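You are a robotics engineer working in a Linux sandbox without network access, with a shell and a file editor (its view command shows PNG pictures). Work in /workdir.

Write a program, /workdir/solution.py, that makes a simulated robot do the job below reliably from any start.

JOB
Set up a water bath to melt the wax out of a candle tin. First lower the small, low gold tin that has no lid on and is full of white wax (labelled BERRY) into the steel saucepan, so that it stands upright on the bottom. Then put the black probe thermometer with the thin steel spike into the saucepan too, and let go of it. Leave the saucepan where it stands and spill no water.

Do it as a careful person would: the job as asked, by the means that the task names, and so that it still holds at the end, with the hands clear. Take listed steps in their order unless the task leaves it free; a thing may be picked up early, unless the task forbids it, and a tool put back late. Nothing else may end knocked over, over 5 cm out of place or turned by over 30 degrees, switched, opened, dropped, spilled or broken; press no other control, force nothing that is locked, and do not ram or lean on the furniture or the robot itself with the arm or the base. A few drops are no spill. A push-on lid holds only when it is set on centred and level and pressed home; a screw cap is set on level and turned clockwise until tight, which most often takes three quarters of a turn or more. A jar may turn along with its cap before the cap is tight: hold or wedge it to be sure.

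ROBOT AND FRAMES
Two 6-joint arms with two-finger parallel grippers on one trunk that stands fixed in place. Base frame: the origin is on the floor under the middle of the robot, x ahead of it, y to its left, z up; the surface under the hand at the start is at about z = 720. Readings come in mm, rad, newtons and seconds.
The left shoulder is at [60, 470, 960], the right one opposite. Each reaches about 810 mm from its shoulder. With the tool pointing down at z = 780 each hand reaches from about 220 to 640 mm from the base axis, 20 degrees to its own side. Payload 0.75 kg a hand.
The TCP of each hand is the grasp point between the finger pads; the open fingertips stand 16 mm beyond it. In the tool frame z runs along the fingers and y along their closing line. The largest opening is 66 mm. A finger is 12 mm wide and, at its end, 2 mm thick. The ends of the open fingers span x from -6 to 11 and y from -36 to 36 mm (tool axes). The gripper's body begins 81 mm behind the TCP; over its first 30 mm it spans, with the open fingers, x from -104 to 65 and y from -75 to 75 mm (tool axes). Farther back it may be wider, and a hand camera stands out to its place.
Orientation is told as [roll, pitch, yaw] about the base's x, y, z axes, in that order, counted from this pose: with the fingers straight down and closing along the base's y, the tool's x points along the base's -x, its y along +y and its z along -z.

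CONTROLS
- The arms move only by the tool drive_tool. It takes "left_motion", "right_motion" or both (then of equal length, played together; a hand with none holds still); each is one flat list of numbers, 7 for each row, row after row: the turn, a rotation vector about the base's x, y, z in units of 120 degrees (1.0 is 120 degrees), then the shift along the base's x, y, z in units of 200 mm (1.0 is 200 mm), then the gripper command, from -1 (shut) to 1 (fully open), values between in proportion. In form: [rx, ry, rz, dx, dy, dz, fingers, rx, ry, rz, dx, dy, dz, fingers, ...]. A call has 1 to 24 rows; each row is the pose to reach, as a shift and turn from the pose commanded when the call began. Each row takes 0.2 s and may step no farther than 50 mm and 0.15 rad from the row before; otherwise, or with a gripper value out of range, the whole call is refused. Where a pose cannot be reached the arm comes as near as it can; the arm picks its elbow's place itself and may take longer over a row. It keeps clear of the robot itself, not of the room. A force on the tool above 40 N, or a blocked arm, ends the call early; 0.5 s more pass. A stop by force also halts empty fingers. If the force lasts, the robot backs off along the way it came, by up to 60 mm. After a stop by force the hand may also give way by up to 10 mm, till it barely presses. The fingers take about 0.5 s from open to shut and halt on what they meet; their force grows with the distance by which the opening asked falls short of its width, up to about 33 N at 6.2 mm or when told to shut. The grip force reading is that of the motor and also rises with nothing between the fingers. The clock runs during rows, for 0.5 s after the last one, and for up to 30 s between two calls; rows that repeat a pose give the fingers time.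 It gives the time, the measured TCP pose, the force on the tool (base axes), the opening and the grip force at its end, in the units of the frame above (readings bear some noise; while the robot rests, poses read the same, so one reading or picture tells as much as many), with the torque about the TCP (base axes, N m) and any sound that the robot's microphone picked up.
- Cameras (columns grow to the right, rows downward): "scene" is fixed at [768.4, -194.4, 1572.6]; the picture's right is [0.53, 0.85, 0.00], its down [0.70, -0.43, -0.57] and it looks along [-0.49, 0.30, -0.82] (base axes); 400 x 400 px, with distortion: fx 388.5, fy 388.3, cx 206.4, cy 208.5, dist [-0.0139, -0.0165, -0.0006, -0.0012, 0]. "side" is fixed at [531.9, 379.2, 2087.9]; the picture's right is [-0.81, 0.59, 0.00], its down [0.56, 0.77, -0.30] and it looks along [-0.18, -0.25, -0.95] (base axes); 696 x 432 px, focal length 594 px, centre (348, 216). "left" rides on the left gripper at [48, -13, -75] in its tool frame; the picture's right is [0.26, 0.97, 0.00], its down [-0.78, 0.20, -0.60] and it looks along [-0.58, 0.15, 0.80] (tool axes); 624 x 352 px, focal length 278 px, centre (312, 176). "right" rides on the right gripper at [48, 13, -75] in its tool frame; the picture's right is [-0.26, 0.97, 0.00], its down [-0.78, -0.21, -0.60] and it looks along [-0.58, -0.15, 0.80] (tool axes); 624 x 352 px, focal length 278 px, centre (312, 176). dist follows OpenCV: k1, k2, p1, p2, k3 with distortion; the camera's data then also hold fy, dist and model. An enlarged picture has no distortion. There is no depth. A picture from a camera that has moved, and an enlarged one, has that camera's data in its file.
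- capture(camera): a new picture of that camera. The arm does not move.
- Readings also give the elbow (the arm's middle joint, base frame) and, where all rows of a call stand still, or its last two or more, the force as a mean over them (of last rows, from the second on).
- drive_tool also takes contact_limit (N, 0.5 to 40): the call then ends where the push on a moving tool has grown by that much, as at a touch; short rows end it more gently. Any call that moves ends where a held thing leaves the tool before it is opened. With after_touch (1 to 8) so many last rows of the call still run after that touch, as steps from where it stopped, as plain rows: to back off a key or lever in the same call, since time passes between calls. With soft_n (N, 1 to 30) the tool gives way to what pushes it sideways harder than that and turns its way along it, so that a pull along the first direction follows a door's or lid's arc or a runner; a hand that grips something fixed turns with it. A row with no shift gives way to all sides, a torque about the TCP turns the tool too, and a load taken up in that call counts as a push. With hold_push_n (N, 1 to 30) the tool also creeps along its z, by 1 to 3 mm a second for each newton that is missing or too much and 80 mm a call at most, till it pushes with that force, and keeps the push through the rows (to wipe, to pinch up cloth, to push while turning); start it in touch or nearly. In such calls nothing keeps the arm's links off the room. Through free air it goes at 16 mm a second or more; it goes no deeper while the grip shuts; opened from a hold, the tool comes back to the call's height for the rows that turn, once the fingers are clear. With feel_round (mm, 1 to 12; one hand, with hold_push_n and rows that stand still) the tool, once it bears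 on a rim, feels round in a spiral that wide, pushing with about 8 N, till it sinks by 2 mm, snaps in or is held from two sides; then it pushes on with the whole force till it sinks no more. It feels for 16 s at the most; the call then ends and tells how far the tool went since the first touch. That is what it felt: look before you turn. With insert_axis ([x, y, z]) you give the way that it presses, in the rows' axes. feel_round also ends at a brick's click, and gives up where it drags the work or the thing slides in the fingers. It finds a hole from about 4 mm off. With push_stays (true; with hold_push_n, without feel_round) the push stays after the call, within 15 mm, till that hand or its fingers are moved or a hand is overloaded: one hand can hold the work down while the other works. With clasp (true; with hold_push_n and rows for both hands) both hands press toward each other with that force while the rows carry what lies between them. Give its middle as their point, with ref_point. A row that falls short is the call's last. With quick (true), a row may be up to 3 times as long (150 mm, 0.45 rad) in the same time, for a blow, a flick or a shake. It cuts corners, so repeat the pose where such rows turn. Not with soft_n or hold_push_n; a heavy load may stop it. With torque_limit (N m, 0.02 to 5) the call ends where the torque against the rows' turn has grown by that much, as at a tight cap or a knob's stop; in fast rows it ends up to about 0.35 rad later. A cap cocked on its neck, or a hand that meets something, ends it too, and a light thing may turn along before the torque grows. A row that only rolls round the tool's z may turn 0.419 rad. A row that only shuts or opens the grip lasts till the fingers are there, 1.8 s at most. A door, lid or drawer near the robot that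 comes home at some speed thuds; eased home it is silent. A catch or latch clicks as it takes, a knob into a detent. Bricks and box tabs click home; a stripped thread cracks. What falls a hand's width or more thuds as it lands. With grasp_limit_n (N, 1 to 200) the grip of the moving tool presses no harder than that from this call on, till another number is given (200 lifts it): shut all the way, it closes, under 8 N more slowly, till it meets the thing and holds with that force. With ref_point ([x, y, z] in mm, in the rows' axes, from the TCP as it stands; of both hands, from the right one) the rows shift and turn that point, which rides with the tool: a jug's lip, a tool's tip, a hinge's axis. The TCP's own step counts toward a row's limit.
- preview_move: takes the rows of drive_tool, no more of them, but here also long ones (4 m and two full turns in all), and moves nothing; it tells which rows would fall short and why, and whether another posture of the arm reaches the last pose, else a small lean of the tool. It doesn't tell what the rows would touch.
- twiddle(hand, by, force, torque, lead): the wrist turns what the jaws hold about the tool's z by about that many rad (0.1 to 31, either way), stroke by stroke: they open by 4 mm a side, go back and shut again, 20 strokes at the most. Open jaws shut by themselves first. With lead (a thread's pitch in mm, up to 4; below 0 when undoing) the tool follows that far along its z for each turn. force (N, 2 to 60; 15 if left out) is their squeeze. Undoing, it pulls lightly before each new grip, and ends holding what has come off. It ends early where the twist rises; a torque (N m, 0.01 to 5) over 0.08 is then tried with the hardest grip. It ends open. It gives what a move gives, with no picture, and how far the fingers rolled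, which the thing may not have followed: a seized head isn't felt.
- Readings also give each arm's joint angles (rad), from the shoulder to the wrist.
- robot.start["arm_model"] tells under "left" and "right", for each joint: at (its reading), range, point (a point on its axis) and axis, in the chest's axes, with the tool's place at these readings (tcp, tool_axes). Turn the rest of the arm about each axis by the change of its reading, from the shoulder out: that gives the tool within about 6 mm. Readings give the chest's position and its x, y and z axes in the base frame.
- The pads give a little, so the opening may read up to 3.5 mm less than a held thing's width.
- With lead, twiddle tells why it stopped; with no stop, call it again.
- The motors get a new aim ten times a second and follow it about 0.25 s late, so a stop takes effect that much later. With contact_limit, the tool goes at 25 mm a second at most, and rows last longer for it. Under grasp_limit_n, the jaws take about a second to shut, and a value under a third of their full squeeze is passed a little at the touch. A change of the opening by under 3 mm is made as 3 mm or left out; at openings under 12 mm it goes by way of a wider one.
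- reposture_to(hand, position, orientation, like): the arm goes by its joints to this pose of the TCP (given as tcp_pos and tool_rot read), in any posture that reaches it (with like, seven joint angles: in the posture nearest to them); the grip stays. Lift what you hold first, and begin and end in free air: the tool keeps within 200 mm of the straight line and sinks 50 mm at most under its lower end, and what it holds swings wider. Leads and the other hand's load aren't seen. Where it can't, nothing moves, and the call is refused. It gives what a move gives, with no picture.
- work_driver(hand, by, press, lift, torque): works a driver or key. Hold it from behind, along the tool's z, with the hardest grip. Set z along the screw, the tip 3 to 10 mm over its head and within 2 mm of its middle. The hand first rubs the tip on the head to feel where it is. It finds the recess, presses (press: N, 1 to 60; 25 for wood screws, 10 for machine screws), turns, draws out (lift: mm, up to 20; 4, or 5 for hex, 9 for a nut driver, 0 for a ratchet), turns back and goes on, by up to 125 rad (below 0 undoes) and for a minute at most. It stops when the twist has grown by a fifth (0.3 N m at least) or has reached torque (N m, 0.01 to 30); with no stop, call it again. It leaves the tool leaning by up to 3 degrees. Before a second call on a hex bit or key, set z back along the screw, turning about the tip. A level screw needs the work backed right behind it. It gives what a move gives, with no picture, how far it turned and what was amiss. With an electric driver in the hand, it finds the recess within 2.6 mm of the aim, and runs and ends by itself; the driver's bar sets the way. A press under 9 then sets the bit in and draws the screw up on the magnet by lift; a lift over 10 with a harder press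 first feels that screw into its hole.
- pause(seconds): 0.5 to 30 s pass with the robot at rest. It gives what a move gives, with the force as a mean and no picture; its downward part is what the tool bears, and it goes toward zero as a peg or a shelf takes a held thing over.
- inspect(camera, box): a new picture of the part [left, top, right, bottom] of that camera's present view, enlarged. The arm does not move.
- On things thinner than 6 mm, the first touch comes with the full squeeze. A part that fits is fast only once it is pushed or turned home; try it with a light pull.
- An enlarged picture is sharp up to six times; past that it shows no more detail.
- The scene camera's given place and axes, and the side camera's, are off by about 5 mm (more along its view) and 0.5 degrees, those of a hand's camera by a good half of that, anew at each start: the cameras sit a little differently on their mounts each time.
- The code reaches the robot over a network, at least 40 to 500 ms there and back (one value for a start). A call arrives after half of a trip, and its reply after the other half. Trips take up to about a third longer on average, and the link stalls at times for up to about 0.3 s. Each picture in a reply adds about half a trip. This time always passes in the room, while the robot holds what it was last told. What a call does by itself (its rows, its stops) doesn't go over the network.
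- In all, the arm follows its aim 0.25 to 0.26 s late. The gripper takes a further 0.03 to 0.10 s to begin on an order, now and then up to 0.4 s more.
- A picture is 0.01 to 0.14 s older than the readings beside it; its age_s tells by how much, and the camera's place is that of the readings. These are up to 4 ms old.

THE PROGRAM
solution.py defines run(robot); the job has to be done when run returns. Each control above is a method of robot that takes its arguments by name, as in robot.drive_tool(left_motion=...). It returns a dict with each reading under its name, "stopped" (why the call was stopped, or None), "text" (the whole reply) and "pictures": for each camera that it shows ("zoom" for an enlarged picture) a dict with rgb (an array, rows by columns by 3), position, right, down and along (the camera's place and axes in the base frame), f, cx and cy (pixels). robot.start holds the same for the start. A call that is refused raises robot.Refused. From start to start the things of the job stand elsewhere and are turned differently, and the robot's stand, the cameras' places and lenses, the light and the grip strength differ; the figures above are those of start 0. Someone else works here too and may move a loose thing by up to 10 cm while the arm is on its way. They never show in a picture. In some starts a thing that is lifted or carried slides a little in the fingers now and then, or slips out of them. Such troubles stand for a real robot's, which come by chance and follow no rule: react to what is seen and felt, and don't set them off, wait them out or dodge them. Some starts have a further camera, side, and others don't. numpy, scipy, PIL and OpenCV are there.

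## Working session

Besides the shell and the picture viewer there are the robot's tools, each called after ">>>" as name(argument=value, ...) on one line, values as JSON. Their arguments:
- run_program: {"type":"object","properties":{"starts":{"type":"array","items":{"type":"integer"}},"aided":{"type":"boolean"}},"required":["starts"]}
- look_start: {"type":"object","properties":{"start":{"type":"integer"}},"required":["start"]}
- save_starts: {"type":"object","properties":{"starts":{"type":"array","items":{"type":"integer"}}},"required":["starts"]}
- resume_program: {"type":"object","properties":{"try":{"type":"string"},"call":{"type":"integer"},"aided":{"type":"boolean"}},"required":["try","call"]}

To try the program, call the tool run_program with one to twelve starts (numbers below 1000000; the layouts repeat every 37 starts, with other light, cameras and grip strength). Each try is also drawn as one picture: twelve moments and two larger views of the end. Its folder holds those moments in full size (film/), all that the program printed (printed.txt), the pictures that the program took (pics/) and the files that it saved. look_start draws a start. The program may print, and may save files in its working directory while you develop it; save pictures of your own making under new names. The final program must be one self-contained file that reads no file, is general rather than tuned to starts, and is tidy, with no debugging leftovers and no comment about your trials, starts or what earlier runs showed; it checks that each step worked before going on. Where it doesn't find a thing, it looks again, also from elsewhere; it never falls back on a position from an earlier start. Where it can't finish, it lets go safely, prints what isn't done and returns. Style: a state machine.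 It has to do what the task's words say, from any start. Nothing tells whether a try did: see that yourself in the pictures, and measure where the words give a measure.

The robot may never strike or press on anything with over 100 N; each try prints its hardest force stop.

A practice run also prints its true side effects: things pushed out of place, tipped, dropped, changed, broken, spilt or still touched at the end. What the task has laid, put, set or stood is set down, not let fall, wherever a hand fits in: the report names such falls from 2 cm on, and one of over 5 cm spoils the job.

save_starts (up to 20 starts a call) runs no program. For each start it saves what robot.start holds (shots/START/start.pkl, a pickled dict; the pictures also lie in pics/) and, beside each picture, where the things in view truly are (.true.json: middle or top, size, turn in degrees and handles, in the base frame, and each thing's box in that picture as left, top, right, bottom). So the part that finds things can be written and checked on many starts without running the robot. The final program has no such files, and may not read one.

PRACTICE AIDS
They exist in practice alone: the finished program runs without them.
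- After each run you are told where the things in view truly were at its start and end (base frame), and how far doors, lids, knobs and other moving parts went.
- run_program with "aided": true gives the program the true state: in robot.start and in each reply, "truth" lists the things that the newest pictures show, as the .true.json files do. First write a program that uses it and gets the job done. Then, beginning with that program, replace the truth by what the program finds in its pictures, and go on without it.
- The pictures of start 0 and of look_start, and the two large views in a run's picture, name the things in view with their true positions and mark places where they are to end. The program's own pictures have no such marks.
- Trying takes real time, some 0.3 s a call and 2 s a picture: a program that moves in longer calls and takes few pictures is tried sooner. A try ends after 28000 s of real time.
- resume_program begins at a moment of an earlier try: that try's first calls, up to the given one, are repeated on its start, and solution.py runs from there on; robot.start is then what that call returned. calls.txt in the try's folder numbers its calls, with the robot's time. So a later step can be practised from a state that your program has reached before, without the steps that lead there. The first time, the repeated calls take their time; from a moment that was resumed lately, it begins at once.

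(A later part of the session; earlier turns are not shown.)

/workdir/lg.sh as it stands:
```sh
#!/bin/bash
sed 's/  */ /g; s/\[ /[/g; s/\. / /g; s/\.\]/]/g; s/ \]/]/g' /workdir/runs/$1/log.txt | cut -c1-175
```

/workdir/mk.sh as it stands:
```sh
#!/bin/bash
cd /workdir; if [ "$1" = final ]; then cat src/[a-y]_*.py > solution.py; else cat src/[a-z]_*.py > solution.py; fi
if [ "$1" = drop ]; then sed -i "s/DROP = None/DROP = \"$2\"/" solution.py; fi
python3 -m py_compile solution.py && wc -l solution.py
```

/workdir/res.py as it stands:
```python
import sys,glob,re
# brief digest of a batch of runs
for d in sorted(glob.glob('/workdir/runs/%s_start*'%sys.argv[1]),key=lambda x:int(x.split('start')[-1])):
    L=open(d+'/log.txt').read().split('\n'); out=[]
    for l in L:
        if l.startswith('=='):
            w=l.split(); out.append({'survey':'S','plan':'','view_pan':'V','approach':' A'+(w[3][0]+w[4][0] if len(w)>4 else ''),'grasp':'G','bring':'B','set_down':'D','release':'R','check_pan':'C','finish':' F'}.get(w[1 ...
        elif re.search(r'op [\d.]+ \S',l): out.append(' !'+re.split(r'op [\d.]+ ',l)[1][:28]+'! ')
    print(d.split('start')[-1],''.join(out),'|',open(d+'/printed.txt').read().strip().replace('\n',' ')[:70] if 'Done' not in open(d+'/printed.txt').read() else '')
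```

```bash
cd /workdir; python3 res.py 034; diff -r src src_v9 && echo same; ./lg.sh 034_start154 | grep -E "==|fit" | sed -n '/lost/,$p' | cut -c1-150
```

```text
145 S Arc <search>S ArcGBDRV AlcGBDRC ArtGBDR AltGBDRC F | 
146 SV ArcGBDRC Art <recover> <search>S ArtGBDRC F | 
147 S ArcGBDRV AlcGBDRC ArtGBDR AltGBDRC F | 
148 S Arc ArcGBDRV AlcGBDRC ArtGBDR AltGBDRC F | 
149 S ArcGBDRV AlcG <put_back> !stopped in row 1 (left hand)! R AlcGBDRC ArtGBDR AltGBDRC F | 
150 S ArcGBDRV Alc ArcGBDR AlcGBDRC ArtGBDR AltGBDRC F | 
151 S ArcGBDRV AlcGBDRC ArtGBDR AltGBDRC F | 
152 S Arc ArcGBDRV AlcGBDRC ArtGBDR AltGBDRC F | 
153 S ArcGBDRV AlcGBDRC ArtGBDR AltGBDRC F | 
154 SV AlcGBDRC Art ArtG !stopped in row 3 (right hand!  <lost> <search>S Art ArtGBDR AltGBDRC F | 
155 SV AlcGBDRC ArtGBDR AltGBDRC F | 
156 S ArcGBDRV Alc ArcGBDR AlcGBDRC ArtGBDR AltGBDRC F | 
same
== lost t80 right thermometer cost 9.9 src [296.8 -274.4 716.2] hold [4.2 -0 20.4] [0.1 0.3 0] place [300 -60 720] -15 skew [-0.5 -0.7 -0]
== search t85 right thermometer cost 9.9 src [296.8 -274.4 716.2] hold [4.2 -0 20.4] [0.1 0.3 0] place [300 -60 720] -15 skew [-0.5 -0.7 -0]
== survey t87 right thermometer cost 9.9 src [296.8 -274.4 716.2] hold [4.2 -0 20.4] [0.1 0.3 0] place [300 -60 720] -15 skew [-0.5 -0.7 -0]
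 fit o025 therm ok sup 0.87 seen 1.00 [286.8 -251.9 720] d [-1.2 2.1 0] n [0 0] yaw -8
== plan t87 right thermometer cost 9.9 src [296.8 -274.4 716.2] hold [4.2 -0 20.4] [0.1 0.3 0] place [300 -60 720] -15 skew [-0.5 -0.7 -0]
== approach t87 right thermometer cost 10.2 src [286.8 -251.9 720] hold [1.7 0 19.1] [0 -7 0] place [280 -40 720] 0 skew [-0.5 -0.7 -0]
 fit o027 therm NO sup 0.09 seen 1.00 [286.6 -259.3 720.8] d [-0.2 -7.4 0.8] n [0 0] yaw -4
 fit o027 therm NO sup 0.15 seen 0.75 [296.7 -260 720.6] d [9.9 -8.1 0.6] n [0 0] yaw 175
 fit o027 therm ok sup 0.75 seen 1.00 [298.6 -280.4 729] d [-2.2 -0.5 9] n [0 0] yaw -4
 fit o028 therm ok sup 0.73 seen 0.94 [299.3 -280.6 707.6] d [0.7 -0.2 -21.4] n [0.4 -0] yaw -4
 fit o028 therm ok sup 0.73 seen 0.91 [290.6 -279.8 720.5] d [-8 0.6 -8.5] n [0.8 -0.1] yaw -3
 fit o028 therm ok sup 0.72 seen 0.91 [290.7 -279.9 720.3] d [2.1 2.6 -8.7] n [0.6 -0] yaw -3
 fit o029 therm ok sup 0.55 seen 1.00 [311.7 -278.3 694.1] d [12.4 2.3 -13.5] n [-1 0.1] yaw -2
 fit o029 therm ok sup 0.55 seen 1.00 [311.8 -278.3 694.1] d [12.5 2.3 -13.5] n [-1 0.1] yaw -2
 fit o029 therm ok sup 0.70 seen 0.91 [290.6 -274.5 711.7] d [-6.8 4.2 4.1] n [2.2 -0.1] yaw -3
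 fit o030 therm ok sup 0.78 seen 1.00 [291 -273.1 718.5] d [0 1.3 6.8] n [0 0] yaw -3
 fit o030 therm ok sup 0.78 seen 1.00 [291 -273.1 718.5] d [0 1.3 6.8] n [0 0] yaw -3
 fit o030 therm ok sup 0.67 seen 1.00 [293.7 -272.6 714.4] d [-3.3 3.9 2.7] n [0 0] yaw -3
== plan t113 right thermometer cost 10.2 src [291 -273.1 718.5] hold [1.7 0 19.1] [0 -7 0] place [280 -40 720] 0 skew [-0.5 -0.7 -0]
== approach t113 right thermometer cost 11.9 src [291 -273.1 718.5] hold [3 0 18.8] [0 0 0] place [300 -60 720] -15 skew [-0.5 -0.7 -0]
 fit o031 therm ok sup 0.67 seen 1.00 [294.7 -279.9 716] d [3.7 -6.8 -2.5] n [0 0] yaw -4
 fit o031 therm ok sup 0.71 seen 1.00 [290.8 -279.1 725.8] d [-0.2 -6 7.3] n [0 0] yaw -4
 fit o031 therm ok sup 0.72 seen 1.00 [295.8 -280.6 711.9] d [2.8 -3.4 -6.6] n [0 0] yaw -4
 fit o032 therm ok sup 0.51 seen 0.96 [291.7 -277.4 710.1] d [-3.1 2.6 -5.9] n [-0.1 0] yaw -3
 fit o032 therm ok sup 0.73 seen 0.93 [286.6 -277.5 720.5] d [-8.1 2.5 4.5] n [0.9 -0.1] yaw -3
 fit o032 therm ok sup 0.76 seen 0.92 [288.4 -277 711.4] d [-2.3 2.9 -4.6] n [-1.6 0] yaw -3
 fit o033 therm ok sup 0.52 seen 0.98 [290 -274.1 714.9] d [3.3 3.3 -5.6] n [-3 0.1] yaw -3
 fit o033 therm ok sup 0.73 seen 0.95 [288.2 -275.1 717.4] d [1.4 2.3 -3] n [0.3 -0] yaw -2
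 fit o033 therm ok sup 0.74 seen 0.95 [288.3 -275.2 717.2] d [-0.5 2.3 -3.2] n [0.1 -0] yaw -2
 fit o034 therm ok sup 0.80 seen 0.98 [287.9 -272.2 718.4] d [-0.3 2.9 0.9] n [0 0] yaw -2
== grasp t133 right thermometer cost 11.9 src [287.9 -272.2 718.4] hold [3 0 18.8] [0 0 0] place [300 -60 720] -15 skew [-0.5 -0.7 -0]
 fit o035 therm ok sup 0.54 seen 0.94 [286.1 -275.3 744.3] d [1.5 -0.4 -0.2] n [-2.3 0.8] yaw -2
 fit o035 therm ok sup 0.54 seen 0.95 [286.7 -275.4 743.5] d [2 -0.4 1.9] n [-3.4 0.8] yaw -2
 fit o035 therm ok sup 0.72 seen 0.93 [285.4 -277 743.7] d [0.7 -2.1 -0.7] n [-0.7 0.8] yaw -1
== bring t136 right thermometer cost 11.9 src [287.9 -272.2 718.4] hold [3.1 1.9 18.9] [-0.1 1.7 -1.4] place [300 -60 720] -15 skew [-0.5 -0.7 -0]
 fit o036 therm ok sup 0.56 seen 0.94 [302.2 -55.4 757.4] d [1 0.6 0.7] n [-1.7 0.2] yaw -15
 fit o036 therm ok sup 0.55 seen 0.91 [302.7 -55.6 756.7] d [1.4 0.4 2.8] n [-2.7 0.5] yaw -15
 fit o036 therm ok sup 0.62 seen 0.96 [300.3 -54.6 760.1] d [-0.9 1.4 3.4] n [1.9 -0.7] yaw -16
== set_down t142 right thermometer cost 11.9 src [287.9 -272.2 718.4] hold [2.9 1.1 18.1] [-0.1 3.4 -1.2] place [300 -60 718.4] -15 skew [-0.5 -0.7 -0
 fit o037 therm ok sup 0.55 seen 0.94 [301.4 -59.2 730.3] d [-0.2 0.2 0.3] n [0 0] yaw -15
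 fit o037 therm ok sup 0.54 seen 0.91 [302 -59.5 729.3] d [0.5 -0.1 2.1] n [-1.4 0.4] yaw -15
 fit o037 therm ok sup 0.59 seen 0.96 [299.6 -58.6 733] d [-2 0.9 3.1] n [3.6 -0.9] yaw -16
== release t146 right thermometer cost 11.9 src [287.9 -272.2 718.4] hold [3 0.9 17.8] [-0.1 3 -1.1] place [300 -60 718.4] -15 skew [-0.5 -0.7 -0]
 fit o038 therm NO sup 0.14 seen 0.81 [287 -51.3 754.7] d [-14.6 9 31.8] n [0 0] yaw -16
 fit o038 therm NO sup 0.20 seen 0.45 [292.3 -52.3 723] d [-9.3 7.9 0.1] n [0 0] yaw 163
 fit o038 therm ok sup 0.83 seen 0.68 [308.2 -41.7 713.8] d [-7.4 0.5 -9.1] n [0 0] yaw -17
== plan t151 right thermometer cost 11.9 src [287.9 -272.2 718.4] hold [3 0.9 17.8] [-0.1 3 -1.1] place [300 -60 718.4] -15 skew [-0.5 -0.7 -0]
== approach t158 left thermometer cost 6.6 src [308.2 -41.7 713.8] hold [0.4 0 19.2] [0 -14 0] place [471 143.8 796] -165 skew [1.8 -1.6 0]
 fit o039 therm NO sup 0.00 seen 1.00 [308.2 -41.7 713.8] d [0 0 0] n [0 0] yaw -17
 fit o039 therm NO sup 0.00 seen 1.00 [308.2 -41.7 713.8] d [0 0 0] n [0 0] yaw -17
 fit o039 therm ok sup 0.81 seen 1.00 [310 -12.5 720.4] d [-4.2 1.2 6.6] n [0 0] yaw -19
 fit o040 therm ok sup 0.57 seen 0.97 [312 -15.2 716.2] d [2 -2.7 -4.3] n [-2.3 0.8] yaw -20
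 fit o040 therm ok sup 0.80 seen 0.95 [312 -15.2 716.2] d [2 -2.7 -4.3] n [-2.3 0.8] yaw -20
 fit o040 therm ok sup 0.81 seen 0.94 [311 -14.8 715.9] d [1 1.7 -4.5] n [-0.1 0] yaw -19
 fit o041 therm ok sup 0.53 seen 0.96 [310.6 -15.6 717.3] d [-1 -0.5 1.1] n [-1.9 0.7] yaw -20
 fit o041 therm ok sup 0.76 seen 0.94 [310.4 -15.5 716.9] d [-1.2 -0.4 0.8] n [-1.1 0.4] yaw -20
 fit o041 therm ok sup 0.77 seen 0.94 [308.9 -14.8 715.8] d [-2.8 2.3 -0.3] n [2.5 -0.8] yaw -19
 fit o042 therm ok sup 0.65 seen 1.00 [309.7 -15.5 716.5] d [-0.5 -0 -0.4] n [0 0] yaw -19
 fit o042 therm ok sup 0.65 seen 1.00 [309.7 -15.5 716.5] d [-0.5 -0 -0.4] n [0 0] yaw -19
 fit o042 therm ok sup 0.65 seen 1.00 [309.5 -15.5 716.6] d [-4.7 2 -0.3] n [0 0] yaw -19
== grasp t178 left thermometer cost 6.6 src [309.7 -15.5 716.5] hold [0.4 0 19.2] [0 -14 0] place [471 143.8 796] -165 skew [1.8 -1.6 0]
 fit o043 therm ok sup 0.65 seen 0.82 [309.6 -15.1 753.1] d [0.5 -0 2.5] n [0.2 -0.2] yaw -20
 fit o043 therm ok sup 0.66 seen 0.83 [309.4 -15 753] d [0.3 0.1 5.2] n [0.5 -0.3] yaw -19
 fit o043 therm ok sup 0.65 seen 0.85 [303.7 -14.6 760.6] d [-5.4 0.5 10] n [8 -3] yaw -18
== bring t184 left thermometer cost 6.6 src [309.7 -15.5 716.5] hold [1.5 -0.2 17.9] [0.2 -14.1 -0.2] place [471 143.8 796] -165 skew [1.8 -1.6 0]
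 fit o044 therm ok sup 0.60 seen 0.82 [327.4 78 909.6] d [-0 -0.1 2] n [22.4 13.8] yaw 30
 fit o044 therm ok sup 0.64 seen 0.82 [326.8 77.6 907.8] d [-0.7 -0.5 3] n [23.6 14.5] yaw 31
 fit o044 therm ok sup 0.57 seen 0.82 [327.5 77.9 909.8] d [0.1 -0.2 2.3] n [22.3 13.7] yaw 30
 fit o044 sauce ok sup 0.98 seen 0.28 [410.6 108.3 722.7] d [-1.9 0.9 3] n [-0.2 -0.9] yaw 164
== set_down t190 left thermometer cost 6.6 src [309.7 -15.5 716.5] hold [2.5 -0.1 16.1] [0.3 -14.1 -0.1] place [343.2 91.4 799.1] 30 skew [1.8 -1.6 0]
 fit o045 therm ok sup 0.50 seen 0.81 [341.9 92.2 807.9] d [0.3 -0.5 -0.2] n [24.7 14.4] yaw 30
 fit o045 therm ok sup 0.60 seen 0.83 [341.8 91.1 807] d [0.2 -1.6 1.8] n [24.5 14.3] yaw 31
 fit o045 therm ok sup 0.52 seen 0.81 [342 92.3 807.6] d [0.4 -0.4 -0.5] n [24.4 14.2] yaw 30
== release t196 left thermometer cost 6.6 src [309.7 -15.5 716.5] hold [2.7 1.4 17.4] [0.2 -13.9 -0.7] place [343.2 91.4 799.1] 30 skew [1.8 -1.6 0]
== check_pan t201 left thermometer cost 6.6 src [309.7 -15.5 716.5] hold [2.7 1.4 17.4] [0.2 -13.9 -0.7] place [343.2 91.4 799.1] 30 skew [1.8 -1.6 0]
 fit o046 sauce ok sup 0.93 seen 0.77 [409.5 108.6 719] d [-0.7 1.6 -3.7] n [-0 -0.4] yaw 164
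 fit o046 candl ok sup 0.83 seen 1.00 [411.4 89.5 721.5] d [1.9 0.5 -3.3] n [-1.6 -0.8] yaw -0
 fit o046 therm ok sup 0.63 seen 1.00 [342.8 99.8 791.1] d [1.3 7.8 -9] n [27.1 15.6] yaw 29
 fit o046 therm ok sup 0.59 seen 1.00 [342.6 99.8 790.7] d [-0.8 0.5 -3.2] n [27.4 15.8] yaw 29
== finish t202 left [] cost 6.6 src [309.7 -15.5 716.5] hold [2.7 1.4 17.4] [0.2 -13.9 -0.7] place [343.2 91.4 799.1] 30 skew [1.6 -1.9 0]
```

View /workdir/runs/034_start154/film.png

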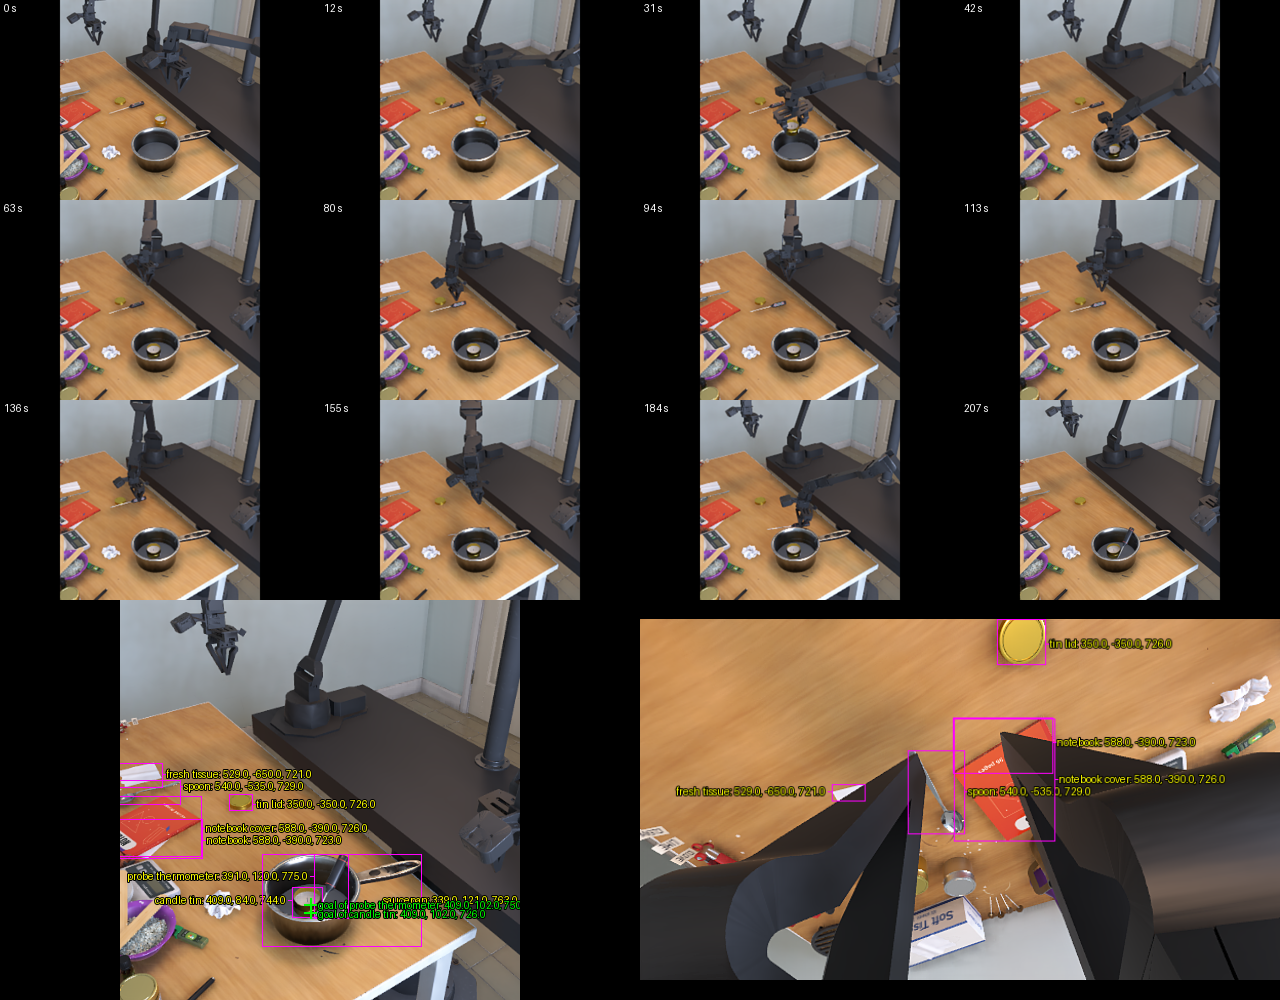

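```bash
cd /workdir && ./mk.sh final && python3 - <<'E'
import ast,re
s=open('solution.py').read().rstrip()+'\n'; open('solution.py','w').write(s)
print('lines',s.count('\n'),'long',[i+1 for i,l in enumerate(s.split('\n')) if len(l)>120],'trailing ws',[i+1 for i,l in enumerate(s.split('\n')) if l!=l.rstrip()])
t=ast.parse(s)
defs=set()
for n in ast.walk(t):
    if isinstance(n,(ast.FunctionDef,ast.ClassDef)): defs.add(n.name)
for n in t.body:
    if isinstance(n,ast.Assign):
        for x in ast.walk(n.targets[0]):
            if isinstance(x,ast.Name): defs.add(x.id)
    if isinstance(n,(ast.Import,ast.ImportFrom)):
        defs|={a.asname or a.name for a in n.names}
print('unused',[d for d in sorted(defs) if len(re.findall(r'\b%s\b'%d,s))<2])
print('triple blank',[s[:m.start()].count('\n')+1 for m in re.finditer(r'\n\n\n\n',s)])
E
grep -n -i -E "open\(|pickle|truth|imwrite|debug|trial|start [0-9]|time\.sleep|print\(" solution.py; python3 -m pyflakes solution.py 2>&1 | head; cp solution.py final_v3.py; sed -n '/def map_table/,/def handle_solids/p' solution.py
```

```text
1566 solution.py
lines 1564 long [] trailing ws []
unused ['__getitem__', '__matmul__']
triple blank []
1168:            print("A call was refused:", refusal)
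1179:            print("Not done: not seen to be in the saucepan:", ", ".join(thing.name for thing in self.to_do))
1181:            print("Done: the tin stands in the saucepan and the thermometer leans in it.")
1535:        print(f"The {self.thing.name} is not in the fingers; looking for it again.")
python3.13: No module named pyflakes
    def map_table(self, views):
        """How far each place is from the table's edge and from clutter; the job's things are kept apart."""
        bare = cluttered = False
        for view in views:
            for thing, pose in self.where.items():
                for solid in thing.solids(12.0):
                    view.hide(pose.points(solid))
            _, channels = view.from_above(MAP_MIDDLE, MAP_HALF, MAP_STEP)
            roughness = cv2.morphologyEx(np.nan_to_num(channels), cv2.MORPH_GRADIENT, np.ones((5, 5))).max(-1)
            glare = (channels @ LIGHT > 0) & (roughness < 0.16)
            wood = glare | ((foreign(channels) < 0) & (np.abs(channels @ GOLD) < 0.1))
            bare, cluttered = bare | wood, cluttered | (np.isfinite(channels).all(-1) & ~wood)
        _, parts, sizes, _ = cv2.connectedComponentsWithStats(cv2.erode(bare.astype(np.uint8), None))
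        top = (parts > 0) & (sizes[parts, cv2.CC_STAT_AREA] > 0.3 * sizes[1:, cv2.CC_STAT_AREA].max(initial=0))
        table = np.zeros(bare.shape, np.uint8)
        if top.any():
            cv2.fillConvexPoly(table, cv2.convexHull(cv2.findNonZero(top.astype(np.uint8))), 1)
        self.room = MAP_STEP * cv2.distanceTransform(table & (bare | ~cluttered), cv2.DIST_L2, 5)

    def room_at(self, points):
        cells = np.clip((points[..., :2] - MAP_MIDDLE[:2] + MAP_HALF) / MAP_STEP, 0, len(self.room) - 1)
        cells = np.round(cells).astype(int)
        return self.room[cells[..., 0], cells[..., 1]]

    def from_pan(self, point):
        return np.linalg.norm((point - self.where[Pan].at)[:2])

    def in_pan(self, thing, pose):
        if thing is not Probe:
            return self.from_pan(pose.at) < PAN_OUTER
        foot = min(pose.points([Probe.REAR, Probe.TIP]), key=lambda end: end[2])
        return Probe.is_aloft(pose) and self.from_pan(foot) < PAN_OUTER

    def shift_pan(self, pose):
        """Note the pan's new place; what stands in it goes along. Gives the shift."""
        shift = pose.at - self.where[Pan].at
        for thing in [thing for thing, known in self.where.items() if self.in_pan(thing, known)]:
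            self.where[thing] = self.where[thing].shifted(shift)
        return shift

    def handle_solids(self):
```

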